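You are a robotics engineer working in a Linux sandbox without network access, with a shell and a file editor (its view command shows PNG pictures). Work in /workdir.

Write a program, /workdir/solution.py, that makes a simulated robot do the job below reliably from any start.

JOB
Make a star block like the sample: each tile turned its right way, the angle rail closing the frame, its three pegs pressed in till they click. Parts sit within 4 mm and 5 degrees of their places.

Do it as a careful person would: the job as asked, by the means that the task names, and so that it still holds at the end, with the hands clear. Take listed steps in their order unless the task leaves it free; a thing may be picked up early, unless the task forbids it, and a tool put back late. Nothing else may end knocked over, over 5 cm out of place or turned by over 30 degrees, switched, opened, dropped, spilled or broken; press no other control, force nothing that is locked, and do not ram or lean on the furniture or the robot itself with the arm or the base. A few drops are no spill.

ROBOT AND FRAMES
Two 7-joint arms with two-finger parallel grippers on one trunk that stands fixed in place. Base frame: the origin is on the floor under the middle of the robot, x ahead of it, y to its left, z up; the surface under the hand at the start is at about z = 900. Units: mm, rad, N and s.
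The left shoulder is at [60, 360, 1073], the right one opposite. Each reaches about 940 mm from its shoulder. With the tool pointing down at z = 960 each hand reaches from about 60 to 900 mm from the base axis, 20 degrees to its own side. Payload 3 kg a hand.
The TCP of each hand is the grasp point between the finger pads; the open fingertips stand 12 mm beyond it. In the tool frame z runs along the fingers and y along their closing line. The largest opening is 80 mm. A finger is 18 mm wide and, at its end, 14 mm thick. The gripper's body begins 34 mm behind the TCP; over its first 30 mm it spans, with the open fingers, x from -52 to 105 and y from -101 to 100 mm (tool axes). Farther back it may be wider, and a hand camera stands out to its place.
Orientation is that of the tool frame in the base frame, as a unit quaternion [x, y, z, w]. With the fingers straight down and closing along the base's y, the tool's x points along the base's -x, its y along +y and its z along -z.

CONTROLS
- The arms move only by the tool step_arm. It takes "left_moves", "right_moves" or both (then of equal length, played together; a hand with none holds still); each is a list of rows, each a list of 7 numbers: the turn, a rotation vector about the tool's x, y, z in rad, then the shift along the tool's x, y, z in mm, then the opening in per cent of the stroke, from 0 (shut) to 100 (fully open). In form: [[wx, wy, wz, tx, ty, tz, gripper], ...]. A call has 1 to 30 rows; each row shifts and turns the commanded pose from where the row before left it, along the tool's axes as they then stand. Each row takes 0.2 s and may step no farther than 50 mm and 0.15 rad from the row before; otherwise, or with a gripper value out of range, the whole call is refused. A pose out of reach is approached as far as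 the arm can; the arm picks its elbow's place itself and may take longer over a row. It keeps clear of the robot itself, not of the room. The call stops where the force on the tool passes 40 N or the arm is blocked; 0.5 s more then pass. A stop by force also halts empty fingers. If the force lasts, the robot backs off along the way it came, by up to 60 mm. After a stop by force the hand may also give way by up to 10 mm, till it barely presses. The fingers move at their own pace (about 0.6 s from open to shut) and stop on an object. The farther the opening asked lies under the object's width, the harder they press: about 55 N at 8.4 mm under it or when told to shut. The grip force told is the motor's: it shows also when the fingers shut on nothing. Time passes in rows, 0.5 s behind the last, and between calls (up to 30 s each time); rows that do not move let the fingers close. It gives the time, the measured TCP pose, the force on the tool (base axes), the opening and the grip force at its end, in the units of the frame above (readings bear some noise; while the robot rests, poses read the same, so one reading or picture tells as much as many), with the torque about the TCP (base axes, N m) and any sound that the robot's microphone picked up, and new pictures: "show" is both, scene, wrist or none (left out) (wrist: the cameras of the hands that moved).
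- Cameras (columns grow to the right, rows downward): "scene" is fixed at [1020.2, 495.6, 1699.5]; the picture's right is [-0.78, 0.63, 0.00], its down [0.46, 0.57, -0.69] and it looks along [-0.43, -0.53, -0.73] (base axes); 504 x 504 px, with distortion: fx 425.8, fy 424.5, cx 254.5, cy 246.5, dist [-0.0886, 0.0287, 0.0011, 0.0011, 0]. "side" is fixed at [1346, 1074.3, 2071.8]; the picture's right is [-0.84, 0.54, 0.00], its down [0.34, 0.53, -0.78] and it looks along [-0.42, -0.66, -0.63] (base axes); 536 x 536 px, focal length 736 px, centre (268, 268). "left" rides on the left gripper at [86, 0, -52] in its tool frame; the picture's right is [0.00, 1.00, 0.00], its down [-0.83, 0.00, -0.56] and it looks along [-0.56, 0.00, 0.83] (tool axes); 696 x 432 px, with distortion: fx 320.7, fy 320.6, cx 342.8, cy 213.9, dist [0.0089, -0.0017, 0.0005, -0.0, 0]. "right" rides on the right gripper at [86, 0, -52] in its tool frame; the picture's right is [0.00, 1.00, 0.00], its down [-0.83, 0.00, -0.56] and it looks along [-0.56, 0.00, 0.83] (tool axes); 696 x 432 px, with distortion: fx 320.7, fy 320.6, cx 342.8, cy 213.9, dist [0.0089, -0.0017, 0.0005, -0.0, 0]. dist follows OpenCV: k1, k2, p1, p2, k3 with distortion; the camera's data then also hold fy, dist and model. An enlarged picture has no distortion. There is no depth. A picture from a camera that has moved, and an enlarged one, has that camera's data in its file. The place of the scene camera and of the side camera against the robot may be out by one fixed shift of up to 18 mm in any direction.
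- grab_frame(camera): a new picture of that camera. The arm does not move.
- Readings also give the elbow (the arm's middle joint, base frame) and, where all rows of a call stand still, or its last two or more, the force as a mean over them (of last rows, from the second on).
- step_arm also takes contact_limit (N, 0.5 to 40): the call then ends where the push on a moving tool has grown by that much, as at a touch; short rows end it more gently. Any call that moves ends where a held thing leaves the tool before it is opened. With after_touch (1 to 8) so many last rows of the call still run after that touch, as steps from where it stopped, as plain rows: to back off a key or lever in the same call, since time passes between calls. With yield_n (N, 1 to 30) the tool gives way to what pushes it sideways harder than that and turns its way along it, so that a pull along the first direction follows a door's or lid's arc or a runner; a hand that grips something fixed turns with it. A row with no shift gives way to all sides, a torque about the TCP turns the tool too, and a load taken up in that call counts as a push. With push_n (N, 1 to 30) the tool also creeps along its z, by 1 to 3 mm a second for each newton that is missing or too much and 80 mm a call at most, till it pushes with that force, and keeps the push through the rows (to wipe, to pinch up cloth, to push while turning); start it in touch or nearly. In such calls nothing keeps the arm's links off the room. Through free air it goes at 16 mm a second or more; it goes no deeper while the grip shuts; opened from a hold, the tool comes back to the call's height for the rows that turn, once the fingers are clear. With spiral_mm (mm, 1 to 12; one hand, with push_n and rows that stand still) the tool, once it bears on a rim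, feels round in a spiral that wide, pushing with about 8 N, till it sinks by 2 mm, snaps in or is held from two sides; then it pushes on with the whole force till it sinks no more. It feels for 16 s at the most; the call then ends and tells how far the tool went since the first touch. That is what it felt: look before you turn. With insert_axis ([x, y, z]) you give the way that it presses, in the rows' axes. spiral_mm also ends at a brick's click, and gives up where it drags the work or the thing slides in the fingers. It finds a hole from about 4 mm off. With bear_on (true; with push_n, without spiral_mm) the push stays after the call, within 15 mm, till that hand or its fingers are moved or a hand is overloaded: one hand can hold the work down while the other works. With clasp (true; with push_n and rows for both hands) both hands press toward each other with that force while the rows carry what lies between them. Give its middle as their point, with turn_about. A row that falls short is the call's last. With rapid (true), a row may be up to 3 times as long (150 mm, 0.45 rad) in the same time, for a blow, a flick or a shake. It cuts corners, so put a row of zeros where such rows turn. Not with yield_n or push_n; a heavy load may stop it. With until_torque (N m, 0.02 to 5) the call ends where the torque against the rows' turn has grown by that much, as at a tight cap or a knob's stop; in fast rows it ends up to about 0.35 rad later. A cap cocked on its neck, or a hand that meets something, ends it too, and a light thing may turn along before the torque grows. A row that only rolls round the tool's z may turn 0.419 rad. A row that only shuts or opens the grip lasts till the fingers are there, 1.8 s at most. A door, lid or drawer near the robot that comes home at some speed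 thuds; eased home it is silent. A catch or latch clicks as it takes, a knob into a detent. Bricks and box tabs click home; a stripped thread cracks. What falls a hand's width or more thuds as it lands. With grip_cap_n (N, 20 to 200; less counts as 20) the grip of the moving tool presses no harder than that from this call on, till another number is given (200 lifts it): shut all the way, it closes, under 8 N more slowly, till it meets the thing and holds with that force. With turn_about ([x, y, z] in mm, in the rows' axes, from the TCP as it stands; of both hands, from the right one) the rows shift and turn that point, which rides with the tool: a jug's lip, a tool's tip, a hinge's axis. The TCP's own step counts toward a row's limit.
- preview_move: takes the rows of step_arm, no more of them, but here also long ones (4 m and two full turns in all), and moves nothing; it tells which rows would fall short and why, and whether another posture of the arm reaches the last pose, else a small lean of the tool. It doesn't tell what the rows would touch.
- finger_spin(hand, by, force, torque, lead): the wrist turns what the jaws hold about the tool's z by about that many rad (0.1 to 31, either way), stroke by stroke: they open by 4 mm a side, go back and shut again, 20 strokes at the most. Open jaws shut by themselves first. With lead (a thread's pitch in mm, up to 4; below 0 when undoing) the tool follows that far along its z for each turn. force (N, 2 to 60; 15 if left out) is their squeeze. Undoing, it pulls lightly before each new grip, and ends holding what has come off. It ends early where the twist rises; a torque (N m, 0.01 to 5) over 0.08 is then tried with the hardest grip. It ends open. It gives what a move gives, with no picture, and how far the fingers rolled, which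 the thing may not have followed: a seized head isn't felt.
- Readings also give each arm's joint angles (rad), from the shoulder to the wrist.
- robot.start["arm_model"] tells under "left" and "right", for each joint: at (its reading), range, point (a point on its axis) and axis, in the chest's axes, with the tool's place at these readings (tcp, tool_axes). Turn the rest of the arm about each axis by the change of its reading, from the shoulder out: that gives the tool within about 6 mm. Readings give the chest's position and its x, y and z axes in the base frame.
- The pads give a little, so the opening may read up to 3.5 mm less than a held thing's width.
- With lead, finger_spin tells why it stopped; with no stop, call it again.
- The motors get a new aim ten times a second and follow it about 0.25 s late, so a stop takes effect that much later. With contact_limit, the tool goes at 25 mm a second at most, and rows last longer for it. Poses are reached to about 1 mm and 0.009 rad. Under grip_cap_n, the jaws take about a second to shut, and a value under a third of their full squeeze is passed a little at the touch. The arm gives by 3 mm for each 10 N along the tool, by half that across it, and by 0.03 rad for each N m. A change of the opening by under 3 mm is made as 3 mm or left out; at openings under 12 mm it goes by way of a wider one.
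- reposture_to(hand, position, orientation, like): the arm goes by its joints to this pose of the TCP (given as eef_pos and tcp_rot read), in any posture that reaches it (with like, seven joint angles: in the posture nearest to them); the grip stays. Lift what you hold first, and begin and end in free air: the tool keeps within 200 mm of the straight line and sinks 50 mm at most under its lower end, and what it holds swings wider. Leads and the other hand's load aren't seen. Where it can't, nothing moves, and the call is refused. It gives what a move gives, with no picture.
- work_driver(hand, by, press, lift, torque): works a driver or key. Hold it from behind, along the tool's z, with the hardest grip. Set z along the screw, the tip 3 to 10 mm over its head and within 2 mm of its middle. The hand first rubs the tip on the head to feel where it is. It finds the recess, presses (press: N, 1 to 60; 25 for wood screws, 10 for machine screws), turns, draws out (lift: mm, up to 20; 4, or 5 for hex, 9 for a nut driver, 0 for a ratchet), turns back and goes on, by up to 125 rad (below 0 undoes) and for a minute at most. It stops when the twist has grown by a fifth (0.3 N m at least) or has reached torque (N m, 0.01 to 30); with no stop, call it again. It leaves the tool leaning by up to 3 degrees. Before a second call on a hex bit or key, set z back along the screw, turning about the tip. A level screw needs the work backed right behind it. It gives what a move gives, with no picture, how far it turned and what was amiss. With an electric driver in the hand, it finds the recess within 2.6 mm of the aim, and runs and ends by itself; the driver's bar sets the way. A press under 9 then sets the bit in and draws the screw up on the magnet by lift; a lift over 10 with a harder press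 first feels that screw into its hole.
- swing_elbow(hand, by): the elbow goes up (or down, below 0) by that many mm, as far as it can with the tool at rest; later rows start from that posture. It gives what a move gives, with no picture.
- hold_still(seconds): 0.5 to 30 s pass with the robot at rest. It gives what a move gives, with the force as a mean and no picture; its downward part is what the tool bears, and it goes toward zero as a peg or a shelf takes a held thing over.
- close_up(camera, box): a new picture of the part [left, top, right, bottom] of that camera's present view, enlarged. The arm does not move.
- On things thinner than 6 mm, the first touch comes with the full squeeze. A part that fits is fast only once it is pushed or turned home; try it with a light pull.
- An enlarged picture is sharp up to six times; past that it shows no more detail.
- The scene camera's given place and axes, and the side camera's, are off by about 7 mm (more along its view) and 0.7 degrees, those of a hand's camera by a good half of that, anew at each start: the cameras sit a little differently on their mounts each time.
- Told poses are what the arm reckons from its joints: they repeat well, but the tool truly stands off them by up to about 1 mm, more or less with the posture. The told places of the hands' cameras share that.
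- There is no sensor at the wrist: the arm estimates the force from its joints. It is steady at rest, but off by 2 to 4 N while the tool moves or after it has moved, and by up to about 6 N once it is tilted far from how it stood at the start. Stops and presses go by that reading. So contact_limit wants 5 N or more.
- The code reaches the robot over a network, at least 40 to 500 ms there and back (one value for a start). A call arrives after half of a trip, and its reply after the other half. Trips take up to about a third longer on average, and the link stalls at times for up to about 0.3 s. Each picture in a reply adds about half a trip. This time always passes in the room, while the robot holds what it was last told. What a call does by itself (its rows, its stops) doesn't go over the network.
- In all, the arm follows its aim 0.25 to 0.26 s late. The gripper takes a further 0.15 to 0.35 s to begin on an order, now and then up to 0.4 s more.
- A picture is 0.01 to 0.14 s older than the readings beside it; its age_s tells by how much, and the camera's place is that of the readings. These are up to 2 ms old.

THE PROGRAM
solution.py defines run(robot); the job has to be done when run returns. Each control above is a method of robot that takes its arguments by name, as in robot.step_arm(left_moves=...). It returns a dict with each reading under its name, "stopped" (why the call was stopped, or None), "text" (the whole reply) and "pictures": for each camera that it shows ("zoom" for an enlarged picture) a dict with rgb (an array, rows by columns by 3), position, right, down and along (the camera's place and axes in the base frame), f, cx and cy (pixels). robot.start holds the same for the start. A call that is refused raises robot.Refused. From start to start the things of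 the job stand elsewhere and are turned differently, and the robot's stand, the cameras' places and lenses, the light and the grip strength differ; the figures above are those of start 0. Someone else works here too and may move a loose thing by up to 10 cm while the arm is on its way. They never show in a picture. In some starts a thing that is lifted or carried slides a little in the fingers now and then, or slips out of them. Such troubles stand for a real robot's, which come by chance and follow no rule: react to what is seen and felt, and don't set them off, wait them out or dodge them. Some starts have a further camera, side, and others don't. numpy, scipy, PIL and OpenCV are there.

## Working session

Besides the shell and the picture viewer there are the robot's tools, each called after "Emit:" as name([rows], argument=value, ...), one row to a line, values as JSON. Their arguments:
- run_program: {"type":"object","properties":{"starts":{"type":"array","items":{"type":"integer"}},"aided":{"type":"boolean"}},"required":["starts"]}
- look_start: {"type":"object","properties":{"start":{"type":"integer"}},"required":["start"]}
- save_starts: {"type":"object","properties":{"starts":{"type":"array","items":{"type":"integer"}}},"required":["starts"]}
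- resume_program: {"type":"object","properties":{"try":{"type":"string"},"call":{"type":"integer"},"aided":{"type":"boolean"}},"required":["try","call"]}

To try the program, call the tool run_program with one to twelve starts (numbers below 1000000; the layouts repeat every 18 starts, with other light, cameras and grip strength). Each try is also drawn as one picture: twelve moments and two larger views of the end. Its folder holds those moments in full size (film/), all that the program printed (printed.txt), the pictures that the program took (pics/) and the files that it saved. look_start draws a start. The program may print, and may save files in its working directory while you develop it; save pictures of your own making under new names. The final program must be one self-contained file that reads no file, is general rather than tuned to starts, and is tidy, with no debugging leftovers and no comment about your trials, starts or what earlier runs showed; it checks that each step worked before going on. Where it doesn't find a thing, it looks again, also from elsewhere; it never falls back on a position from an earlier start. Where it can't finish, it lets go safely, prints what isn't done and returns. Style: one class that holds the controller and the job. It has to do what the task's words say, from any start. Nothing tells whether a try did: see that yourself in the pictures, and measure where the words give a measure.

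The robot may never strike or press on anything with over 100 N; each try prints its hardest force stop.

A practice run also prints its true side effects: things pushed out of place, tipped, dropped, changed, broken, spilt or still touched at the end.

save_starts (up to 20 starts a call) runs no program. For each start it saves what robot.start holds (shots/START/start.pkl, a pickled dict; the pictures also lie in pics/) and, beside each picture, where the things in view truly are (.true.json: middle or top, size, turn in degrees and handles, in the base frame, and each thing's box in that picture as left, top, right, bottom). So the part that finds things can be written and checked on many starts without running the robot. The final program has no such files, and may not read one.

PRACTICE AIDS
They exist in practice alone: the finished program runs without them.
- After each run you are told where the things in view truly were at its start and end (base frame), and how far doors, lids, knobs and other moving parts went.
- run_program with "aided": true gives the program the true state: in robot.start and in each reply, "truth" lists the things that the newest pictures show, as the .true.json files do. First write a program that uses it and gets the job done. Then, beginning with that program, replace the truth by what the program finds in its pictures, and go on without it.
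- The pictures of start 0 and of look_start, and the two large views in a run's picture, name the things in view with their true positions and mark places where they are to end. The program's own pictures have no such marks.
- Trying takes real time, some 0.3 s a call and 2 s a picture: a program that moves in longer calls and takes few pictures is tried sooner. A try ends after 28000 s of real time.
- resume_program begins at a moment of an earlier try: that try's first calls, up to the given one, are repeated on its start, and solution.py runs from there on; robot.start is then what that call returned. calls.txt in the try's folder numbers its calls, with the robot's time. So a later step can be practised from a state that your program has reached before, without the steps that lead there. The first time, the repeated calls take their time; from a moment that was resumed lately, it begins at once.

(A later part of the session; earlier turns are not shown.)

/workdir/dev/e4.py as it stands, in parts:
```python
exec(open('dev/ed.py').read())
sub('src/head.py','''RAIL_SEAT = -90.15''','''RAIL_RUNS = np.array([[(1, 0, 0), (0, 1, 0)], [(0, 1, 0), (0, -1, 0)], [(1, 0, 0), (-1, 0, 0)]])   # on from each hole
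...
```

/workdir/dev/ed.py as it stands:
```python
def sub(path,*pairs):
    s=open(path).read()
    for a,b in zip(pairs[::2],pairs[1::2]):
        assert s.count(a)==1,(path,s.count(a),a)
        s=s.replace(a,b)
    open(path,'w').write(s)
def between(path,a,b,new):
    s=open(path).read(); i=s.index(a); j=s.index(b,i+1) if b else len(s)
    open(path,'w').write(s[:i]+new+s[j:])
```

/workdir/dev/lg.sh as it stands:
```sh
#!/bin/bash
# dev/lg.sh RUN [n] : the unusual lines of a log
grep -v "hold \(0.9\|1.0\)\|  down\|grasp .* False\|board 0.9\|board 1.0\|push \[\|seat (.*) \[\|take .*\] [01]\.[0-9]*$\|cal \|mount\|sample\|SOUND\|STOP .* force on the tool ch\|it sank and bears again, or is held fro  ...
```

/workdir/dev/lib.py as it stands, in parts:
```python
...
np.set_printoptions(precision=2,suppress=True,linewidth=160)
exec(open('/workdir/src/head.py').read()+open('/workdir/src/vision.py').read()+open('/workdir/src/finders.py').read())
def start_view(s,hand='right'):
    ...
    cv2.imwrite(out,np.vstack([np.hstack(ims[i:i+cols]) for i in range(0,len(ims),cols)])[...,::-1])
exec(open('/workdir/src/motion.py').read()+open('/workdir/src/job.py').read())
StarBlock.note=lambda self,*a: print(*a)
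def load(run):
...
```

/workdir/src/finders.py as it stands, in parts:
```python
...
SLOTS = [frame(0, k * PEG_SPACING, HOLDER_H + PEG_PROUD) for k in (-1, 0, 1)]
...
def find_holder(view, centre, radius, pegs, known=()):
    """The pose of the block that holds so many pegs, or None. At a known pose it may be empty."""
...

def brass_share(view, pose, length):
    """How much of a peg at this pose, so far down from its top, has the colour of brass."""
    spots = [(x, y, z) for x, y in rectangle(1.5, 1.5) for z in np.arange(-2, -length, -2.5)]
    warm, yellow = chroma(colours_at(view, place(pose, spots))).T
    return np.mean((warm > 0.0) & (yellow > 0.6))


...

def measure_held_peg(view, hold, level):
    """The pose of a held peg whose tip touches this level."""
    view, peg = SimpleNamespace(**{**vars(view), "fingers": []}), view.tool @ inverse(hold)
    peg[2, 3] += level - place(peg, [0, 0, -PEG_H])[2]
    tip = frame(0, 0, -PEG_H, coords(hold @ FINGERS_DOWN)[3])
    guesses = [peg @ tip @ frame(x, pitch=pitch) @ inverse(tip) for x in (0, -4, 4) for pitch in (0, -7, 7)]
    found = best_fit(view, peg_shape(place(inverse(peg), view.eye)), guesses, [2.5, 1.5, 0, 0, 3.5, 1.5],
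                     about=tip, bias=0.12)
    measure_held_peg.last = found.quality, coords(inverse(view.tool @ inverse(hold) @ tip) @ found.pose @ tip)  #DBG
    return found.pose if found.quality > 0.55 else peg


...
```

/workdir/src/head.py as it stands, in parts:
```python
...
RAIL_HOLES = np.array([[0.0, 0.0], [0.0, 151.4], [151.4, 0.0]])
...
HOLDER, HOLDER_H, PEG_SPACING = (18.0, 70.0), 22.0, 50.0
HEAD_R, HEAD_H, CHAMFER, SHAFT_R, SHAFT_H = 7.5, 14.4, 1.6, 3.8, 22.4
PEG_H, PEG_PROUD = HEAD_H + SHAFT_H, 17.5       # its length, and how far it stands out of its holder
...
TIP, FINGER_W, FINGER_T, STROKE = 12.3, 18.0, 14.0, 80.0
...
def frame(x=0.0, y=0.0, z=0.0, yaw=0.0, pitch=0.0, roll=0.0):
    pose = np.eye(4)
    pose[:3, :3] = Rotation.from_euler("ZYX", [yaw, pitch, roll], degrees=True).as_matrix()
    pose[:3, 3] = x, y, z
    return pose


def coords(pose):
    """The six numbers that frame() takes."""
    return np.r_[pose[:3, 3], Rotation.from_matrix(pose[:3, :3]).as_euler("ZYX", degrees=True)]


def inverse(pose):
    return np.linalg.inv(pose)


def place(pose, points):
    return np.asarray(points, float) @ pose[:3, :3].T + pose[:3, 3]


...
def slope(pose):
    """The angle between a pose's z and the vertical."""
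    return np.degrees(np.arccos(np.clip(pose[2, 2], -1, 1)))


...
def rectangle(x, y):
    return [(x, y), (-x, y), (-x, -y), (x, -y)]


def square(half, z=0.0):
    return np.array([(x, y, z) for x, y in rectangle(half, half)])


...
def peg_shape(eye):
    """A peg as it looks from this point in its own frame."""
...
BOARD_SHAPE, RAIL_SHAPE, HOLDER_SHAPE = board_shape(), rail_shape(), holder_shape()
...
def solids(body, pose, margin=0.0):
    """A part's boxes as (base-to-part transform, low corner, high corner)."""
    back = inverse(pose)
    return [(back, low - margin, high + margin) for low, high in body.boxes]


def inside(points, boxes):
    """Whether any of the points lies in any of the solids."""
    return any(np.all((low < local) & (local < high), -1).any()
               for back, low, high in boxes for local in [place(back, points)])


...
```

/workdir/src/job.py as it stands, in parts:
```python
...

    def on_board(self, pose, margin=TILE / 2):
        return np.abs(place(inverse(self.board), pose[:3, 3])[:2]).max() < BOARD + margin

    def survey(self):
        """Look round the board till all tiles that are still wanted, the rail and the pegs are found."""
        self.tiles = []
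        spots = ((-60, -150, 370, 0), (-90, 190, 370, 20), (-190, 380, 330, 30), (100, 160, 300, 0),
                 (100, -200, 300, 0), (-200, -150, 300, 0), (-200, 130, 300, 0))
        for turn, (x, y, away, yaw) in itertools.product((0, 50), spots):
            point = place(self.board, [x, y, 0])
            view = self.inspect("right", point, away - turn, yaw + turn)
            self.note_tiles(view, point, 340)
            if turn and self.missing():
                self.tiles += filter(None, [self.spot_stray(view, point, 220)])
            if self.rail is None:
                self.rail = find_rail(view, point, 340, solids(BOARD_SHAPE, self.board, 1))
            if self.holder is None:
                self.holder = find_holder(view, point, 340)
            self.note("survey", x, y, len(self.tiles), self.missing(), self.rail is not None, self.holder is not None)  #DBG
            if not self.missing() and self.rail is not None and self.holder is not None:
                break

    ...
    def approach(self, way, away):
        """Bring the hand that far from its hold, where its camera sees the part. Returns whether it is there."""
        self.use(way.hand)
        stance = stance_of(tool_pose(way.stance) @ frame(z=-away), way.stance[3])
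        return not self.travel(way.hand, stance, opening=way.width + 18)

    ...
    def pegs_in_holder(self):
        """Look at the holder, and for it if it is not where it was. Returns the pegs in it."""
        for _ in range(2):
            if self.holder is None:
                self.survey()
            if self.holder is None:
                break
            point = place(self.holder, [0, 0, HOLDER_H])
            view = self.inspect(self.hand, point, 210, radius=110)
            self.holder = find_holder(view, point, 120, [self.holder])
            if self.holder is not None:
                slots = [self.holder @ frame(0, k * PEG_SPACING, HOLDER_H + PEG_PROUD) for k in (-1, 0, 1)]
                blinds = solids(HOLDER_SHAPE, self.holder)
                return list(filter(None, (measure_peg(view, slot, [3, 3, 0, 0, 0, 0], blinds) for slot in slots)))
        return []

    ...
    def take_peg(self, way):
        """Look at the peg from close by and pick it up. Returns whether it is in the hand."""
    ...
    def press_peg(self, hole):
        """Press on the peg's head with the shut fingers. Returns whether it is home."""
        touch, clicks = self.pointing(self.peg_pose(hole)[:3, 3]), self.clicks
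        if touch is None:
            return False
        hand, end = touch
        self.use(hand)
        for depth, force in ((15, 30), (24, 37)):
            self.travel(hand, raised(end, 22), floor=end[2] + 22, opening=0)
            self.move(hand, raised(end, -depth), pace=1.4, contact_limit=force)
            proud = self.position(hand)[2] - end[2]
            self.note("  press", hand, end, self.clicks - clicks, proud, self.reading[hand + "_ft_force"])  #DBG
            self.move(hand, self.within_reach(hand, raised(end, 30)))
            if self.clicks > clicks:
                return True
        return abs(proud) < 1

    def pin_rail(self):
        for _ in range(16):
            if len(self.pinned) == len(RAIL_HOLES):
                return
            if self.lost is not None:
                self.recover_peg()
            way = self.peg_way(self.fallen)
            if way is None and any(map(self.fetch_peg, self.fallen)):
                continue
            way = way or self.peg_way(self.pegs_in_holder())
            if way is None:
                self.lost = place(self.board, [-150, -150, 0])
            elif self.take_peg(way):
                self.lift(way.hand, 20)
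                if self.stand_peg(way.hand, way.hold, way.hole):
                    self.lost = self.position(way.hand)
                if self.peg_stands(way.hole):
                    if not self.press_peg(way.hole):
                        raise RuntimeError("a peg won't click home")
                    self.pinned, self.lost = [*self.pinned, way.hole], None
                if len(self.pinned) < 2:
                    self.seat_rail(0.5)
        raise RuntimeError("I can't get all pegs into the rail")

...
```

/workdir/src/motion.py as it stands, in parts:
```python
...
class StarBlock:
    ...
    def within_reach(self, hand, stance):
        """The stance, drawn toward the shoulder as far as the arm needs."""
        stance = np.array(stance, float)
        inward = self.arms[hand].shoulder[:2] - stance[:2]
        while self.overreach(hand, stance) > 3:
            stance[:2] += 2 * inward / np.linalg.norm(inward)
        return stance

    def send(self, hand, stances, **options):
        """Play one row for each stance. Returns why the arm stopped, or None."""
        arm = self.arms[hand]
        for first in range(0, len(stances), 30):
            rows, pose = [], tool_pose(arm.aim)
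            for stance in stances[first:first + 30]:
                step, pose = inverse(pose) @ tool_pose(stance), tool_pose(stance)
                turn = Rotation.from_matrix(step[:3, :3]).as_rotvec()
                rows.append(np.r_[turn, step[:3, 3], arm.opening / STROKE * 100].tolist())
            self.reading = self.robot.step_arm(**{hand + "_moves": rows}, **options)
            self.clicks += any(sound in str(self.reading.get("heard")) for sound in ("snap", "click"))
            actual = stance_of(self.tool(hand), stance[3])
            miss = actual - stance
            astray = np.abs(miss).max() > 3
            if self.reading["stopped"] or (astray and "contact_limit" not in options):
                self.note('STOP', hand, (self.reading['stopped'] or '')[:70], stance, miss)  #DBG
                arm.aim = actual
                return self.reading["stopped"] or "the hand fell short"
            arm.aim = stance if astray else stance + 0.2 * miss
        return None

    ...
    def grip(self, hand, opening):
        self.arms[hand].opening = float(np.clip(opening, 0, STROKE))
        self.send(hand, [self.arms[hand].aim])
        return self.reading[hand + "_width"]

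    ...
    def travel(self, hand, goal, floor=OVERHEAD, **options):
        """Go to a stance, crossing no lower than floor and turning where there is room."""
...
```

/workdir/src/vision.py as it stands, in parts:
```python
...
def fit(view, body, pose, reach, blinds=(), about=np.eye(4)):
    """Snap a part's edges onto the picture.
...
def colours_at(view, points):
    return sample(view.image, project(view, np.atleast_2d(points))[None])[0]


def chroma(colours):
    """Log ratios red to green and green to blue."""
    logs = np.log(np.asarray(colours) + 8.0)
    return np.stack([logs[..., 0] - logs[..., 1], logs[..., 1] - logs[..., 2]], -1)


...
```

```bash
cd /workdir && python3 - <<'EOF'
exec(open('dev/ed.py').read())
between('src/finders.py','def brass_share(','def measure_held_peg(','''def is_brass(colours):
    warm, yellow = chroma(colours).T
    return (warm > 0.0) & (yellow > 0.6)


def brass_share(view, pose, length):
    """How much of a peg at this pose, so far down from its top, has the colour of brass."""
    spots = [(x, y, z) for x, y in rectangle(1.5, 1.5) for z in np.arange(-2, -length, -2.5)]
    return is_brass(colours_at(view, place(pose, spots))).mean()


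def gloss(view, pose):
    """How much the brightness varies across a lying peg; a flat yellow face shows next to none."""
    spots = [(0, share * radius, -depth) for share in np.linspace(-0.7, 0.7, 9)
             for radius, depths in ((HEAD_R, (4, 7, 10)), (SHAFT_R, (22, 27, 32))) for depth in depths]
    colours = colours_at(view, place(pose, spots))
    bright = np.log(colours[is_brass(colours)].sum(1) + 24)
    return np.ptp(np.percentile(bright, [15, 85])) if len(bright) else 0.0


def measure_peg(view, guess, reach, blinds=()):
    """The peg that stands in a hole or lies about at the guessed pose, or None."""
    found = fit(view, peg_shape(place(inverse(guess), view.eye)), guess, reach, blinds)
    found = fit(view, peg_shape(place(inverse(found.pose), view.eye)), found.pose, np.minimum(reach, 1), blinds)
    lying = slope(guess) > 45
    brass = brass_share(view, found.pose, PEG_H if lying else HEAD_H)
    measure_peg.last = found.quality, found.count, brass, gloss(view, found.pose)  #DBG
    looks_right = brass > 0.8 and gloss(view, found.pose) > 0.27 if lying else brass > 0.55
    if found.quality < 0.55 or found.count < 20 or not looks_right:
        return None
    return SimpleNamespace(pose=found.pose, quality=found.quality + brass)


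''')
sub('src/job.py','''                self.holder = find_holder(view, point, 340)
''','''                self.note_holder(view, point, 340)
''',
'''    def on_board(self, pose''','''    def note_holder(self, view, centre, radius):
        """Bring the pose of the pegs' holder up to date with a view."""
        stock = len(RAIL_HOLES) - len(self.pinned) - len(self.fallen)
        holder = find_holder(view, centre, radius, stock, [] if self.holder is None else [self.holder])
        at_sample = holder is not None and inside(place(holder, square(HOLDER[1], HOLDER_H)), self.fixtures)
        self.holder = None if at_sample else holder

    def on_board(self, pose''',
'''            self.holder = find_holder(view, point, 120, [self.holder])
            if self.holder is not None:
                slots = [self.holder @ frame(0, k * PEG_SPACING, HOLDER_H + PEG_PROUD) for k in (-1, 0, 1)]
                blinds = solids(HOLDER_SHAPE, self.holder)
                return list(filter(None, (measure_peg(view, slot, [3, 3, 0, 0, 0, 0], blinds) for slot in slots)))
''','''            self.note_holder(view, point, 120)
            if self.holder is not None:
                blinds = solids(HOLDER_SHAPE, self.holder)
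                pegs = (measure_peg(view, self.holder @ slot, [3, 3, 0, 0, 0, 0], blinds) for slot in SLOTS)
                return list(filter(None, pegs))
''',
'''        return not self.travel(way.hand, stance, opening=way.width + 18)''',
'''        return not self.travel(way.hand, self.within_reach(way.hand, stance), opening=way.width + 18)''',
'''        return abs(proud) < 1
''','''        return -2.5 < proud < 0.5
''',
'''    def pin_rail(self):
        for _ in range(16):''','''    def pin_rail(self):
        hunts = [(-150, -150, 0), (100, -150, 0), (100, 150, 0)]
        for _ in range(16):''',
'''            if way is None:
                self.lost = place(self.board, [-150, -150, 0])
            elif self.take_peg(way):''','''            if way is None and not hunts:
                break
            if way is None:
                self.lost = place(self.board, hunts.pop(0))
            elif self.take_peg(way):''')
sub('src/motion.py','''        self.arms[hand].opening = float(np.clip(opening, 0, STROKE))
        self.send(hand, [self.arms[hand].aim])
        return''','''        arm = self.arms[hand]
        arm.opening, aim = float(np.clip(opening, 0, STROKE)), arm.aim
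        self.send(hand, [aim])
        arm.aim = arm.aim if self.reading["stopped"] else aim
        return''')
EOF
cat > dev/t36.py <<'EOF'
exec(open('/workdir/dev/lib.py').read())
for run in sorted(glob.glob('/workdir/runs/020*'))+sorted(glob.glob('/workdir/runs/019_start[46]')):
    run=os.path.basename(run); g=load(run); out=[]
    for k,(x,y) in zip((11,12,13),((-60,-150),(-90,190),(-190,380))):
        v,j=g(k); j.holder=None; j.note_holder(v,place(j.board,[x,y,0]),340)
        out.append(None if j.holder is None else coords(inverse(j.board)@j.holder)[[0,1,3]].round())
    print(run,out)
EOF
python3 dev/t36.py; echo 'DROP.update(tile=[0.012,6], rail=[0.03,1], peg=[0.025,2], seed=0)' > dev/drops.py; python3 dev/build.py dev/drops.py
```

```text
020_start0 [None, array([-189.,  451.,    6.]), array([-189.,  451.,    6.])]
020_start1 [None, array([-194.,  435.,    1.]), array([-194.,  434.,    1.])]
020_start10 [None, array([-200.,  395.,  169.]), array([-199.,  395.,  169.])]
020_start16 [None, array([-195.,  422.,  178.]), array([-195.,  422.,   -2.])]
020_start5 [None, array([-192.,  390.,    5.]), array([-190.,  391.,    5.])]
020_start7 [None, array([-199.,  428.,   11.]), array([-200.,  427.,   11.])]
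019_start4 [None, array([-212.,  430.,    1.]), array([-213.,  430.,    1.])]
019_start6 [None, array([-209.,  393.,  178.]), array([-209.,  393.,  178.])]
1958 lines
```

Emit:
run_program(starts=[0,2,9,15])

```text
start 0: the program ran to its end; ended at 728 s after 403 calls; force stops 0; side effects: none; picture: runs/021_start0/film.png
truly, at the start (base frame, mm): tile board middle [765.0, -175.0, 917.0], turned -90.0 degrees; plain tile middle [557.0, -441.0, 908.0], turned -61.0 degrees; triangle tile middle [562.0, -108.0, 908.0], turned 87.0 degrees; triangle tile middle [894.0, 5.0, 911.0], turned 4.0 degrees; plain tile middle [574.0, 38.0, 908.0], turned 177.0 degrees; triangle tile middle [894.0, -396.0, 911.0], turned -90.0 degrees; triangle tile middle [746.0, 5.0, 911.0], turned 2.0 degrees; triangle tile middle [820.0, 5.0, 911.0], turned 91.0 degrees; triangle tile middle [581.0, -25.0, 908.0], turned -71.0 degrees; triangle tile middle [564.0, -174.0, 908.0], turned 15.0 degrees; triangle tile middle [672.0, -396.0, 911.0], turned -178.0 degrees; triangle tile middle [569.0, -341.0, 908.0], turned -99.0 degrees; triangle tile middle [580.0, 107.0, 908.0], turned -174.0 degrees; plain tile middle [746.0, -396.0, 911.0], turned 175.0 degrees; triangle tile middle [584.0, -240.0, 908.0], turned -167.0 degrees; triangle tile middle [820.0, -396.0, 911.0], turned -180.0 degrees
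truly, at the end (base frame, mm): tile board middle [765.0, -175.0, 917.0], turned -90.0 degrees; plain tile middle [705.0, -114.0, 925.0], turned 0.0 degrees; triangle tile middle [826.0, -154.0, 925.0], turned 90.0 degrees; triangle tile middle [706.0, -154.0, 925.0], turned 0.0 degrees; plain tile middle [826.0, -235.0, 925.0], turned -180.0 degrees; triangle tile middle [584.0, -241.0, 908.0], turned -90.0 degrees; triangle tile middle [746.0, -154.0, 925.0], turned 0.0 degrees; triangle tile middle [746.0, -194.0, 925.0], turned 90.0 degrees; triangle tile middle [786.0, -114.0, 925.0], turned -90.0 degrees; triangle tile middle [786.0, -235.0, 925.0], turned 0.0 degrees; triangle tile middle [786.0, -194.0, 925.0], turned -180.0 degrees; triangle tile middle [786.0, -154.0, 925.0], turned -90.0 degrees; triangle tile middle [826.0, -194.0, 925.0], turned -180.0 degrees; plain tile middle [746.0, -396.0, 911.0], turned 175.0 degrees; triangle tile middle [746.0, -114.0, 925.0], turned -180.0 degrees; triangle tile middle [746.0, -235.0, 925.0], turned 90.0 degrees
Not done: I can't get a blue tile into row 4, column 3. 14 of 16 tiles are laid, 0 of 3 pegs are in.
cpu 49

start 2: the program ran to its end; ended at 946 s after 475 calls; force stops 0; side effects: none; picture: runs/021_start2/film.png
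truly, at the start (base frame, mm): tile board middle [665.0, -125.0, 917.0], turned -90.0 degrees; plain tile middle [474.0, -362.0, 908.0], turned -103.0 degrees; triangle tile middle [479.0, -76.0, 908.0], turned 82.0 degrees; triangle tile middle [794.0, 55.0, 911.0], turned 4.0 degrees; plain tile middle [473.0, 86.0, 908.0], turned -177.0 degrees; triangle tile middle [794.0, -346.0, 911.0], turned -90.0 degrees; triangle tile middle [646.0, 55.0, 911.0], turned 2.0 degrees; triangle tile middle [720.0, 55.0, 911.0], turned 91.0 degrees; triangle tile middle [475.0, 16.0, 908.0], turned -85.0 degrees; triangle tile middle [482.0, -138.0, 908.0], turned -7.0 degrees; triangle tile middle [572.0, -346.0, 911.0], turned -178.0 degrees; triangle tile middle [468.0, -283.0, 908.0], turned -92.0 degrees; triangle tile middle [465.0, 179.0, 908.0], turned -172.0 degrees; plain tile middle [646.0, -346.0, 911.0], turned 175.0 degrees; triangle tile middle [509.0, -207.0, 910.0], turned 137.0 degrees; triangle tile middle [720.0, -346.0, 911.0], turned -180.0 degrees
truly, at the end (base frame, mm): tile board middle [665.0, -125.0, 917.0], turned -90.0 degrees; plain tile middle [605.0, -64.0, 925.0], turned -90.0 degrees; triangle tile middle [726.0, -104.0, 925.0], turned 90.0 degrees; triangle tile middle [605.0, -144.0, 925.0], turned -90.0 degrees; plain tile middle [726.0, -185.0, 925.0], turned 180.0 degrees; triangle tile middle [646.0, -185.0, 925.0], turned 90.0 degrees; triangle tile middle [646.0, -105.0, 925.0], turned 0.0 degrees; triangle tile middle [646.0, -145.0, 925.0], turned 90.0 degrees; triangle tile middle [686.0, -64.0, 925.0], turned -90.0 degrees; triangle tile middle [686.0, -185.0, 925.0], turned 0.0 degrees; triangle tile middle [686.0, -145.0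, 925.0], turned 180.0 degrees; triangle tile middle [686.0, -105.0, 925.0], turned -90.0 degrees; triangle tile middle [726.0, -144.0, 925.0], turned -180.0 degrees; plain tile middle [605.0, -185.0, 925.0], turned -90.0 degrees; triangle tile middle [646.0, -64.0, 925.0], turned 180.0 degrees; triangle tile middle [606.0, -104.0, 925.0], turned 0.0 degrees
Not done: I can't close the frame with the rail. 16 of 16 tiles are laid, 0 of 3 pegs are in.
cpu 120

start 9: the program ran to its end; ended at 592 s after 340 calls; force stops 0; side effects: none; picture: runs/021_start9/film.png
truly, at the start (base frame, mm): tile board middle [715.0, -125.0, 917.0], turned -90.0 degrees; plain tile middle [527.0, -350.0, 908.0], turned -86.0 degrees; triangle tile middle [527.0, -72.0, 908.0], turned 80.0 degrees; triangle tile middle [844.0, 55.0, 911.0], turned 4.0 degrees; plain tile middle [524.0, 94.0, 908.0], turned -171.0 degrees; triangle tile middle [844.0, -346.0, 911.0], turned -90.0 degrees; triangle tile middle [696.0, 55.0, 911.0], turned 2.0 degrees; triangle tile middle [770.0, 55.0, 911.0], turned 91.0 degrees; triangle tile middle [519.0, 13.0, 908.0], turned -116.0 degrees; triangle tile middle [500.0, -149.0, 908.0], turned -11.0 degrees; triangle tile middle [622.0, -346.0, 911.0], turned -178.0 degrees; triangle tile middle [532.0, -287.0, 908.0], turned -89.0 degrees; triangle tile middle [508.0, 155.0, 908.0], turned -178.0 degrees; plain tile middle [696.0, -346.0, 911.0], turned 175.0 degrees; triangle tile middle [511.0, -215.0, 908.0], turned -180.0 degrees; triangle tile middle [770.0, -346.0, 911.0], turned -180.0 degrees
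truly, at the end (base frame, mm): tile board middle [715.0, -125.0, 917.0], turned -90.0 degrees; plain tile middle [776.0, -184.0, 925.0], turned -90.0 degrees; triangle tile middle [776.0, -104.0, 925.0], turned 90.0 degrees; triangle tile middle [844.0, 55.0, 911.0], turned 4.0 degrees; plain tile middle [524.0, 94.0, 908.0], turned -171.0 degrees; triangle tile middle [844.0, -346.0, 911.0], turned -90.0 degrees; triangle tile middle [695.0, -105.0, 925.0], turned 0.0 degrees; triangle tile middle [770.0, 55.0, 911.0], turned 91.0 degrees; triangle tile middle [736.0, -64.0, 925.0], turned -90.0 degrees; triangle tile middle [736.0, -185.0, 925.0], turned 0.0 degrees; triangle tile middle [736.0, -145.0, 925.0], turned -180.0 degrees; triangle tile middle [736.0, -105.0, 925.0], turned -90.0 degrees; triangle tile middle [695.0, -64.0, 925.0], turned 180.0 degrees; plain tile middle [696.0, -346.0, 911.0], turned 175.0 degrees; triangle tile middle [776.0, -144.0, 925.0], turned -180.0 degrees; triangle tile middle [770.0, -346.0, 911.0], turned -180.0 degrees
Not done: I can't get a red tile into row 3, column 2. 9 of 16 tiles are laid, 0 of 3 pegs are in.
cpu 67

start 15: the program ran to its end; ended at 950 s after 586 calls; force stops 0; side effects: none; picture: runs/021_start15/film.png
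truly, at the start (base frame, mm): tile board middle [665.0, -275.0, 917.0], turned -90.0 degrees; plain tile middle [469.0, -499.0, 908.0], turned -100.0 degrees; triangle tile middle [470.0, -209.0, 908.0], turned 79.0 degrees; triangle tile middle [794.0, -95.0, 911.0], turned 4.0 degrees; plain tile middle [460.0, -80.0, 908.0], turned 174.0 degrees; triangle tile middle [794.0, -496.0, 911.0], turned -90.0 degrees; triangle tile middle [646.0, -95.0, 911.0], turned 2.0 degrees; triangle tile middle [720.0, -95.0, 911.0], turned 91.0 degrees; triangle tile middle [480.0, -145.0, 908.0], turned -91.0 degrees; triangle tile middle [466.0, -275.0, 908.0], turned -26.0 degrees; triangle tile middle [572.0, -496.0, 911.0], turned -178.0 degrees; triangle tile middle [488.0, -439.0, 908.0], turned -93.0 degrees; triangle tile middle [459.0, 9.0, 908.0], turned -160.0 degrees; plain tile middle [646.0, -496.0, 911.0], turned 175.0 degrees; triangle tile middle [474.0, -372.0, 908.0], turned -170.0 degrees; triangle tile middle [720.0, -496.0, 911.0], turned -180.0 degrees
truly, at the end (base frame, mm): tile board middle [666.0, -274.0, 917.0], turned -90.0 degrees; plain tile middle [607.0, -334.0, 925.0], turned -90.0 degrees; triangle tile middle [727.0, -253.0, 925.0], turned 90.0 degrees; triangle tile middle [687.0, -335.0, 925.0], turned 0.0 degrees; plain tile middle [606.0, -213.0, 925.0], turned 180.0 degrees; triangle tile middle [687.0, -213.0, 925.0], turned -90.0 degrees; triangle tile middle [646.0, -253.0, 925.0], turned 0.0 degrees; triangle tile middle [647.0, -294.0, 925.0], turned 90.0 degrees; triangle tile middle [606.0, -294.0, 925.0], turned -90.0 degrees; triangle tile middle [605.0, -254.0, 925.0], turned 0.0 degrees; triangle tile middle [687.0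, -293.0, 925.0], turned -180.0 degrees; triangle tile middle [686.0, -253.0, 925.0], turned -90.0 degrees; triangle tile middle [647.0, -335.0, 925.0], turned 90.0 degrees; plain tile middle [727.0, -335.0, 925.0], turned 180.0 degrees; triangle tile middle [646.0, -213.0, 925.0], turned -180.0 degrees; triangle tile middle [727.0, -294.0, 925.0], turned -180.0 degrees
Done: the tiles are laid like the sample, the rail closes the frame and the pegs are home.
cpu 75
```

```bash
cd /workdir && sed -i 's/grep -v "/grep -v "^ *[0-9]* p1[1-6] .* survey\\|unwind\\|/' dev/lg.sh; for s in 0 9 2 15; do echo == $s; dev/lg.sh 021_start$s 70 150; done
```

```text
== 0
      c9 TEST DROP tile row 13
   17 p2 c9 STOP right TEST DROP [761.8 -190.8 1119.2 90.0 10.0 0.0] [0.6 -0.2 0.6 0.0 0.1 -0.1]
      c27 TEST DROP tile row 24
   58 p10 c27 STOP left TEST DROP [415.7 327.1 1228.6 0.0 0.0 0.0] [35.1 -77.1 -8.6 0.2 0.1 -0.0]
   72 p12 c32 STOP right  [532.8 181.8 1149.9 30.0 5.0 0.0] [15.5 -37.1 7.0 -2.0 0.1 0.0]
  170 p24 c85 take right blue [818.9 -397.0 919.3 -90.6 0.0 0.0] None None
  302 p36 c159 board 0.82 [0.3 -0.5 -0.2]
  316 p38 c168 strays ['blue', 'red'] [698.9 -345.9 922.2 179.9 3.8 8.2 90.9] [596.3 -260.9 933.0 -166.4 0.0 0.0 63.6] [696.3 -339.5 908.1 -174.6 -30.
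  333 p41 c179 strays ['blue', 'red'] [700.1 -339.5 903.0 -178.9 0.0 0.0 85.7] [696.8 -338.9 905.7 -177.3 -30.1 -3.5 77.3]
      c207 TEST DROP tile row 1
  377 p46 c207 STOP right TEST DROP [785.5 -254.2 963.3 0.1 0.0 0.0] [-148.2 52.8 1.7 9.7 0.2 -0.1]
  378 p46 c208 SLIP [637.3 -201.4 965.0 9.9 0.2 -0.1]
  380 p47 c210 strays ['blue'] [565.2 -181.7 900.0 15.3 0.0 0.0 100.0]
      c212 TEST DROP tile row 1
  385 p47 c212 STOP right TEST DROP [779.3 -200.9 1087.9 -60.0 20.0 0.0] [-68.7 6.5 8.9 30.0 2.4 -0.2]
      c277 TEST DROP tile row 4
  494 p58 c277 STOP right TEST DROP [739.0 -212.8 965.2 0.2 -15.0 0.0] [12.6 36.1 -0.2 -0.1 -0.1 -0.2]
  495 p58 c278 SLIP [751.6 -176.7 965.0 0.1 -15.1 -0.2]
  498 p59 c280 strays ['red'] [781.0 -105.1 933.0 90.3 0.0 0.0 100.0]
      c360 TEST DROP tile row 0
  640 p73 c360 STOP right TEST DROP [687.2 -173.7 960.3 180.1 37.6 0.0] [0.4 0.1 0.5 0.4 -0.1 -0.3]
  641 p73 c361 SLIP [687.6 -173.6 960.8 180.5 37.6 -0.3]
  641 p73 c361 SLIP [687.6 -173.6 960.8 180.5 37.6 -0.3]
  649 p74 c364 strays ['blue'] [701.6 -173.1 917.0 1.0 0.0 0.0 91.4] [819.1 -196.0 929.1 177.1 -5.5 15.1 72.4]
  678 p78 c379 fetch right [892.2 -394.8 921.6 -45.0 -20.0 -0.0] [581.1 -238.2 918.6 -45.0 -20.0 0.0]
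  705 p80 c394 take right blue [584.1 -241.2 916.3 -90.0 0.0 0.0] None None
  709 p81 c396 survey -60 -150 2 [] True True
  714 p82 c398 take right blue [583.8 -242.3 916.3 -89.8 0.0 0.0] None None
  718 p83 c400 survey -60 -150 2 [] True True
  723 p84 c402 take right blue [583.6 -242.5 916.3 -89.7 0.0 0.0] None None
== 9
      c5 TEST DROP tile row 5
   10 p0 c5 STOP right TEST DROP [740.4 -159.2 1135.0 -60.0 25.0 0.0] [-22.1 -1.9 13.9 6.8 -0.8 -0.0]
  102 p18 c48 strays ['plain'] [624.2 3.8 903.0 87.3 0.0 0.0 82.4] [535.7 89.6 942.1 9.6 19.5 13.5 71.3]
      c76 TEST DROP tile row 2
  152 p23 c76 STOP right TEST DROP [757.4 -104.9 963.3 89.9 0.0 0.0] [-115.5 16.4 1.1 -5.2 -0.2 -0.0]
  153 p23 c77 SLIP [641.9 -88.5 964.4 84.7 -0.2 -0.0]
  157 p24 c79 strays ['blue'] [580.7 -79.0 903.0 82.3 0.0 0.0 100.0] [507.2 -142.0 921.6 -16.9 7.8 13.9 65.9]
      c254 TEST DROP tile row 7
  464 p53 c254 STOP right TEST DROP [676.9 -104.8 963.3 89.9 0.0 0.0] [-0.3 -0.0 -0.2 -0.2 -0.1 0.2]
  465 p53 c255 SLIP [676.6 -104.8 963.1 89.7 -0.1 0.2]
  470 p54 c257 strays ['red'] [676.7 -105.8 917.0 -1.0 0.0 0.0 100.0]
  487 p57 c266   seat (2, 1) NOT SEATED
  490 p58 c268 strays ['red'] [695.1 -105.5 917.0 -0.2 0.0 0.0 100.0]
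  494 p60 c271   seat (2, 1) NOT SEATED
  496 p61 c273 strays ['red'] [695.4 -105.3 917.0 -0.1 0.0 0.0 96.8]
  500 p63 c276   seat (2, 1) NOT SEATED
  503 p64 c278 strays ['red'] [695.3 -105.3 917.0 -0.1 0.0 0.0 96.7]
  507 p66 c281   seat (2, 1) NOT SEATED
  510 p67 c283 strays ['red'] [695.0 -105.5 917.0 -0.2 0.0 0.0 96.8]
  514 p69 c286   seat (2, 1) NOT SEATED
  517 p70 c288 strays ['red'] [695.3 -105.4 917.0 -0.2 0.0 0.0 100.0]
  521 p72 c291   seat (2, 1) NOT SEATED
  524 p73 c293 strays ['red'] [695.2 -105.5 917.0 -0.1 0.0 0.0 100.0]
  528 p75 c296   seat (2, 1) NOT SEATED
  531 p76 c298 strays ['red'] [695.1 -105.4 917.0 -0.2 0.0 0.0 100.0] [729.3 -144.1 940.7 177.8 -7.4 16.1 64.9]
  535 p78 c301   seat (2, 1) NOT SEATED
      c303 TEST DROP tile row 5
  539 p78 c303 STOP right TEST DROP [724.0 -97.5 1104.8 -50.0 25.0 0.0] [-0.4 0.5 -0.1 -0.1 -0.1 0.2]
  539 p79 c304 strays ['red'] [695.3 -105.1 917.0 -0.2 0.0 0.0 100.0]
  545 p81 c308   seat (2, 1) NOT SEATED
  547 p82 c310 strays ['red'] [695.3 -105.2 917.0 -0.1 0.0 0.0 100.0]
  551 p84 c313   seat (2, 1) NOT SEATED
  554 p85 c315 strays ['red'] [695.3 -105.4 917.0 -0.2 0.0 0.0 100.0]
  558 p87 c318   seat (2, 1) NOT SEATED
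  561 p88 c320 strays ['red'] [695.4 -105.3 917.0 -0.2 0.0 0.0 100.0]
  565 p90 c323   seat (2, 1) NOT SEATED
  568 p91 c325 strays ['red'] [695.2 -105.4 917.0 -0.2 0.0 0.0 100.0]
  572 p93 c328   seat (2, 1) NOT SEATED
  575 p94 c330 strays ['red'] [695.2 -105.3 917.0 -0.1 0.0 0.0 100.0]
  580 p96 c334   seat (2, 1) NOT SEATED
  583 p97 c336 strays ['red'] [695.3 -105.1 917.0 -0.2 0.0 0.0 100.0]
  587 p99 c339   seat (2, 1) NOT SEATED
== 2
      c104 TEST DROP tile row 12
  211 p26 c104 STOP right TEST DROP [725.5 -203.8 963.3 -0.1 0.0 0.0] [0.2 -0.5 0.8 -0.2 -0.1 -0.0]
  212 p26 c105 SLIP [725.7 -204.3 964.1 -0.2 -0.1 -0.0]
  215 p27 c107 strays ['plain'] [722.0 -200.0 917.0 82.9 0.0 0.0 100.0] [727.4 -65.3 942.7 -89.6 17.4 12.8 70.5] [724.2 -75.1 978.3 -89.1 21.8 8.8 66.
      c130 TEST DROP tile row 5
  262 p32 c130 STOP right TEST DROP [685.4 -82.8 963.3 180.0 0.0 0.0] [0.6 0.3 2.0 -0.1 -0.2 -0.1]
  262 p32 c131 SLIP [686.0 -82.5 965.3 179.9 -0.2 -0.1]
  268 p33 c133 strays ['blue'] [604.7 -51.0 933.0 -90.2 0.0 0.0 73.5] [604.6 -51.0 933.0 -90.6 0.0 0.0 65.7] [719.9 -140.6 933.0 179.5 0.0 0.0 63.6] [
  272 p34 c135 strays ['blue'] [482.2 -128.3 920.2 -6.4 -3.4 -10.7 68.2]
  276 p35 c137 strays ['blue']
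  281 p36 c139 strays ['blue'] [605.3 -52.3 933.0 -88.6 0.0 0.0 66.7] [785.8 46.9 923.6 9.2 -1.9 13.4 62.8] [723.2 -142.4 930.5 -179.9 11.8 2.1 81.8] 
  295 p39 c145 survey -60 -150 11 ['blue'] True True
      c147 TEST DROP tile row 2
  301 p39 c147 STOP right TEST DROP [563.4 61.1 1193.6 20.0 15.0 0.0] [11.1 -125.7 -0.3 -7.5 0.1 -0.0]
  301 p40 c148 survey -90 190 11 ['blue'] True True
  305 p41 c150 survey -190 380 11 ['blue'] True True
  308 p42 c152 survey 100 160 11 ['blue'] True True
  313 p43 c154 survey 100 -200 12 ['blue'] True True
  317 p44 c156 survey -200 -150 12 ['blue'] True True
      c158 TEST DROP tile row 3
  322 p44 c158 STOP right TEST DROP [468.1 5.3 1124.9 0.0 15.0 0.0] [0.4 -39.8 0.6 -0.1 -0.1 -0.1]
  322 p45 c159 survey -200 130 12 ['blue'] True True
  325 p46 c161 strays ['blue'] [605.2 -61.2 935.5 -91.0 15.7 4.9 66.7] [596.9 -93.9 976.1 -87.3 22.1 -9.4 79.1] [594.0 -102.4 986.6 -88.7 24.5 -16.2 7
  325 p46 c161 survey -60 -150 13 ['blue'] True True
  333 p47 c163 strays ['blue']
  333 p47 c163 survey -90 190 13 ['blue'] True True
  340 p48 c165 strays ['blue']
  340 p48 c165 survey -190 380 13 ['blue'] True True
      c167 TEST DROP tile row 0
  348 p48 c167 STOP right TEST DROP [735.6 0.2 1070.3 50.0 -5.0 0.0] [-166.1 142.5 20.5 18.7 6.3 -0.1]
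  348 p49 c168 strays ['blue']
  348 p49 c168 survey 100 160 13 ['blue'] True True
  355 p50 c170 strays ['blue']
  355 p50 c170 survey 100 -200 13 ['blue'] True True
  362 p51 c172 strays ['blue']
  362 p51 c172 survey -200 -150 13 ['blue'] True True
  369 p52 c174 strays ['blue']
  369 p52 c174 survey -200 130 13 ['blue'] True True
  376 p53 c176 take right blue [599.8 -99.8 991.0 92.7 -22.1 -9.4] None None
  381 p54 c178 strays ['blue'] [609.2 -51.3 927.0 -91.2 -1.1 18.0 62.9] [605.1 -46.8 936.2 -88.7 18.4 7.5 63.6] [605.9 -45.6 926.4 -90.0 39.7 0.6 97.6
      c224 TEST DROP tile row 2
  475 p62 c224 STOP right TEST DROP [685.5 -163.6 963.3 179.9 0.0 0.0] [-45.0 -72.8 2.3 0.5 -0.2 -0.1]
  476 p62 c225 SLIP [640.5 -236.4 965.6 180.5 -0.2 -0.1]
  482 p63 c227 strays ['red'] [604.5 -295.0 903.0 -179.2 0.0 0.0 100.0]
  567 p72 c275   hold 0.79 23 [0.1 -0.3 -0.9 0.0 -1.5 -0.0]
  596 p75 c293   hold 0.86 25 [-0.4 -0.2 0.2 -0.0 0.2 -0.0]
  823 p96 c414 rail [767.1 -269.2 918.8 180.0 0.0 0.0] [0.4 -0.3 0.0 -0.0 0.0 0.0]
      c420 TEST DROP rail row 8
  834 p96 c420 STOP right TEST DROP [558.0 -174.7 967.8 87.0 0.0 0.0] [53.1 -23.6 12.7 23.4 -0.1 0.1]
  835 p96 c421 SLIP [611.1 -198.3 980.5 110.4 -0.1 0.1]
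  839 p98 c424 dropped rail [577.7 -215.3 907.7 0.3 -10.8 -1.4]
  850 p100 c428 survey -60 -150 0 [] False True
  855 p101 c430 survey -90 190 0 [] True True
  859 p102 c432 board 0.85 [-0.2 0.1 0.0]
  863 p103 c434 rail [713.6 -256.8 918.8 36.4 0.0 0.0] False
  866 p104 c436 survey -60 -150 0 [] False True
  871 p105 c438 survey -90 190 0 [] True True
  875 p106 c440 board 0.85 [-0.0 0.2 0.0]
  879 p107 c442 rail [713.6 -257.2 918.8 36.5 0.0 0.0] False
  881 p108 c444 survey -60 -150 0 [] False True
  886 p109 c446 survey -90 190 0 [] True True
  890 p110 c448 board 0.83 [0.1 -0.3 0.0]
  894 p111 c450 rail [713.7 -256.6 919.5 36.4 5.0 0.0] False
  897 p112 c452 survey -60 -150 0 [] False True
  902 p113 c454 survey -90 190 0 [] True True
  906 p114 c456 board 0.86 [0.1 -0.1 -0.0]
  910 p115 c458 rail [713.8 -256.8 919.5 36.4 5.0 -0.0] False
  912 p116 c460 survey -60 -150 0 [] False True
  917 p117 c462 survey -90 190 0 [] True True
  921 p118 c464 board 0.87 [-0.0 0.2 0.0]
== 15
      c11 TEST DROP tile row 13
   19 p3 c11 STOP right TEST DROP [627.1 -277.8 1135.0 180.0 25.0 0.0] [-0.5 -0.1 -0.4 0.0 0.2 -0.1]
      c25 TEST DROP tile row 3
   47 p9 c25 STOP left TEST DROP [629.0 -254.4 1135.0 -210.0 25.0 0.0] [-20.6 83.9 -26.9 91.0 -27.8 0.0]
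   90 p17 c46 strays ['plain'] [579.9 -64.9 903.0 -0.7 0.0 0.0 100.0]
      c82 TEST DROP tile row 1
  148 p24 c82 STOP right TEST DROP [707.8 -258.3 955.6 89.9 0.0 0.0] [-0.2 -0.6 -0.3 -0.3 -0.0 0.2]
  149 p24 c83 SLIP [707.6 -258.9 955.3 89.6 -0.0 0.2]
  149 p24 c83 SLIP [707.6 -258.9 955.3 89.6 -0.0 0.2]
  153 p25 c85 strays ['blue'] [708.1 -258.8 917.0 89.6 0.0 0.0 88.1]
      c90 TEST DROP tile row 6
  160 p27 c90 STOP right TEST DROP [668.6 -259.2 953.3 89.9 0.0 0.0] [8.6 -4.3 40.7 -27.3 6.0 -0.1]
      c184 TEST DROP tile row 4
  313 p43 c184 STOP right TEST DROP [667.4 -293.9 933.5 -90.1 0.0 0.0] [0.5 -0.3 0.2 -0.1 -0.0 0.2]
      c363 TEST DROP tile row 9
  599 p72 c363 STOP right TEST DROP [605.1 -353.3 963.3 179.9 0.0 0.0] [0.4 -0.0 0.5 -0.0 -0.0 0.3]
  600 p72 c364 SLIP [605.5 -353.3 963.8 179.9 -0.0 0.3]
  606 p73 c366 strays ['plain'] [603.9 -345.8 917.0 1.4 0.0 0.0 82.4]
  638 p79 c384 rail [767.4 -419.2 918.8 179.9 0.0 0.0] [-0.4 0.2 0.0 -0.1 0.0 0.0]
      c389 TEST DROP rail row 2
  645 p79 c389 STOP right TEST DROP [767.2 -419.6 943.8 179.8 0.0 0.0] [0.2 -0.2 -0.4 -0.1 -0.3 -0.2]
  646 p79 c390 SLIP [767.4 -419.8 943.4 179.7 -0.2 -0.1]
  651 p81 c393 dropped rail [809.0 -419.6 902.9 90.2 -0.2 -0.5]
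  666 p83 c397 rail [766.9 -419.8 918.4 180.2 0.5 0.2] [-0.2 0.9 -2.2 0.1 1.0 1.1]
  678 p84 c403   hold 0.86 32 [0.3 0.0 -2.5 -0.0 -1.4 0.0]
  688 p85 c409   rail seat 0.96 [18.9 2.5 9.6 2.8 19.2 11.7]
  700 p86 c415   rail seat 0.87 [1.5 2.8 0.3 2.8 1.6 4.0]
  708 p87 c421   rail seat 0.92 [1.0 -0.3 0.6 -0.3 1.0 0.1]
  714 p89 c425 peg right [458.3 122.0 937.4 -6.5 0.0 0.0] [-0.9 -0.2 0.0 0.0 0.0 0.0] 0.93 54 1.00 0.50
      c430 TEST DROP peg row 0
  721 p89 c430 STOP right TEST DROP [459.3 122.2 962.3 -6.5 0.0 0.0] [0.4 0.2 -0.9 -0.2 0.1 0.1]
  722 p89 c431 SLIP [459.7 122.4 961.4 -6.7 0.1 0.1]
  723 p90 c433 fallen
  727 p91 c435 fallen
  733 p93 c439 peg right [458.4 122.0 937.4 -6.5 0.0 0.0] [-1.2 -0.4 0.0 -0.0 0.0 0.0] 1.00 58 1.00 0.45
      c445 TEST DROP peg row 0
  740 p93 c445 STOP right TEST DROP [459.6 122.0 982.5 -6.5 -0.0 -0.0] [0.2 -0.2 -0.3 -0.0 0.1 -0.1]
  744 p93 c446 SLIP [735.9 -365.1 978.0 -0.3 -0.0 0.0]
  744 p93 c446 SLIP [735.9 -365.1 978.0 -0.3 -0.0 0.0]
  745 p94 c448   stands 11.00 0.25 15 0.00 0.10
  745 p94 c448   stands 15.00 0.29 17 0.00 0.00
  745 p94 c448   stands 19.00 0.28 16 0.00 0.21
  745 p94 c448   stands 22.40 0.22 13 0.00 0.51
  748 p95 c450   stands 11.00 0.13 8 0.00 0.00
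  748 p95 c450   stands 15.00 0.17 10 0.00 0.00
  748 p95 c450   stands 19.00 0.24 14 0.00 0.00
  748 p95 c450   stands 22.40 0.28 16 0.00 0.00
  751 p96 c452   rail seat 0.91 [0.8 -0.1 0.5 -0.1 0.8 0.2]
  753 p97 c454 fallen
  755 p98 c456 fallen
  758 p99 c458 fallen
  760 p100 c460 fallen
  761 p101 c462 fallen
  765 p102 c464 fallen [657.7 -301.2 941.2 67.5 -82.9 -0.8 154.6] [645.7 -266.0 940.9 -25.6 -86.7 6.5 153.8]
  772 p103 c466 peg right [658.2 -300.1 949.6 -113.3 50.0 0.0] None 0.11 7 0.84 0.08
  776 p104 c468 fallen
  779 p105 c470 fallen
  781 p106 c472 fallen
  783 p107 c474 fallen
  786 p108 c476 fallen [687.7 -283.2 940.8 157.5 -83.8 0.3 157.5]
  791 p109 c478 peg right [646.8 -266.4 949.8 160.9 50.0 0.0] None 0.23 15 0.89 0.06
  796 p110 c480 fallen
  799 p111 c482 fallen
  801 p112 c484 fallen
  803 p113 c486 fallen
  806 p114 c488 fallen
  809 p115 c490 fallen
  811 p116 c492 fallen
  812 p117 c494 fallen
  817 p118 c496 peg right [686.6 -282.8 949.6 -22.1 45.0 -0.0] None 0.21 13 0.86 0.04
```

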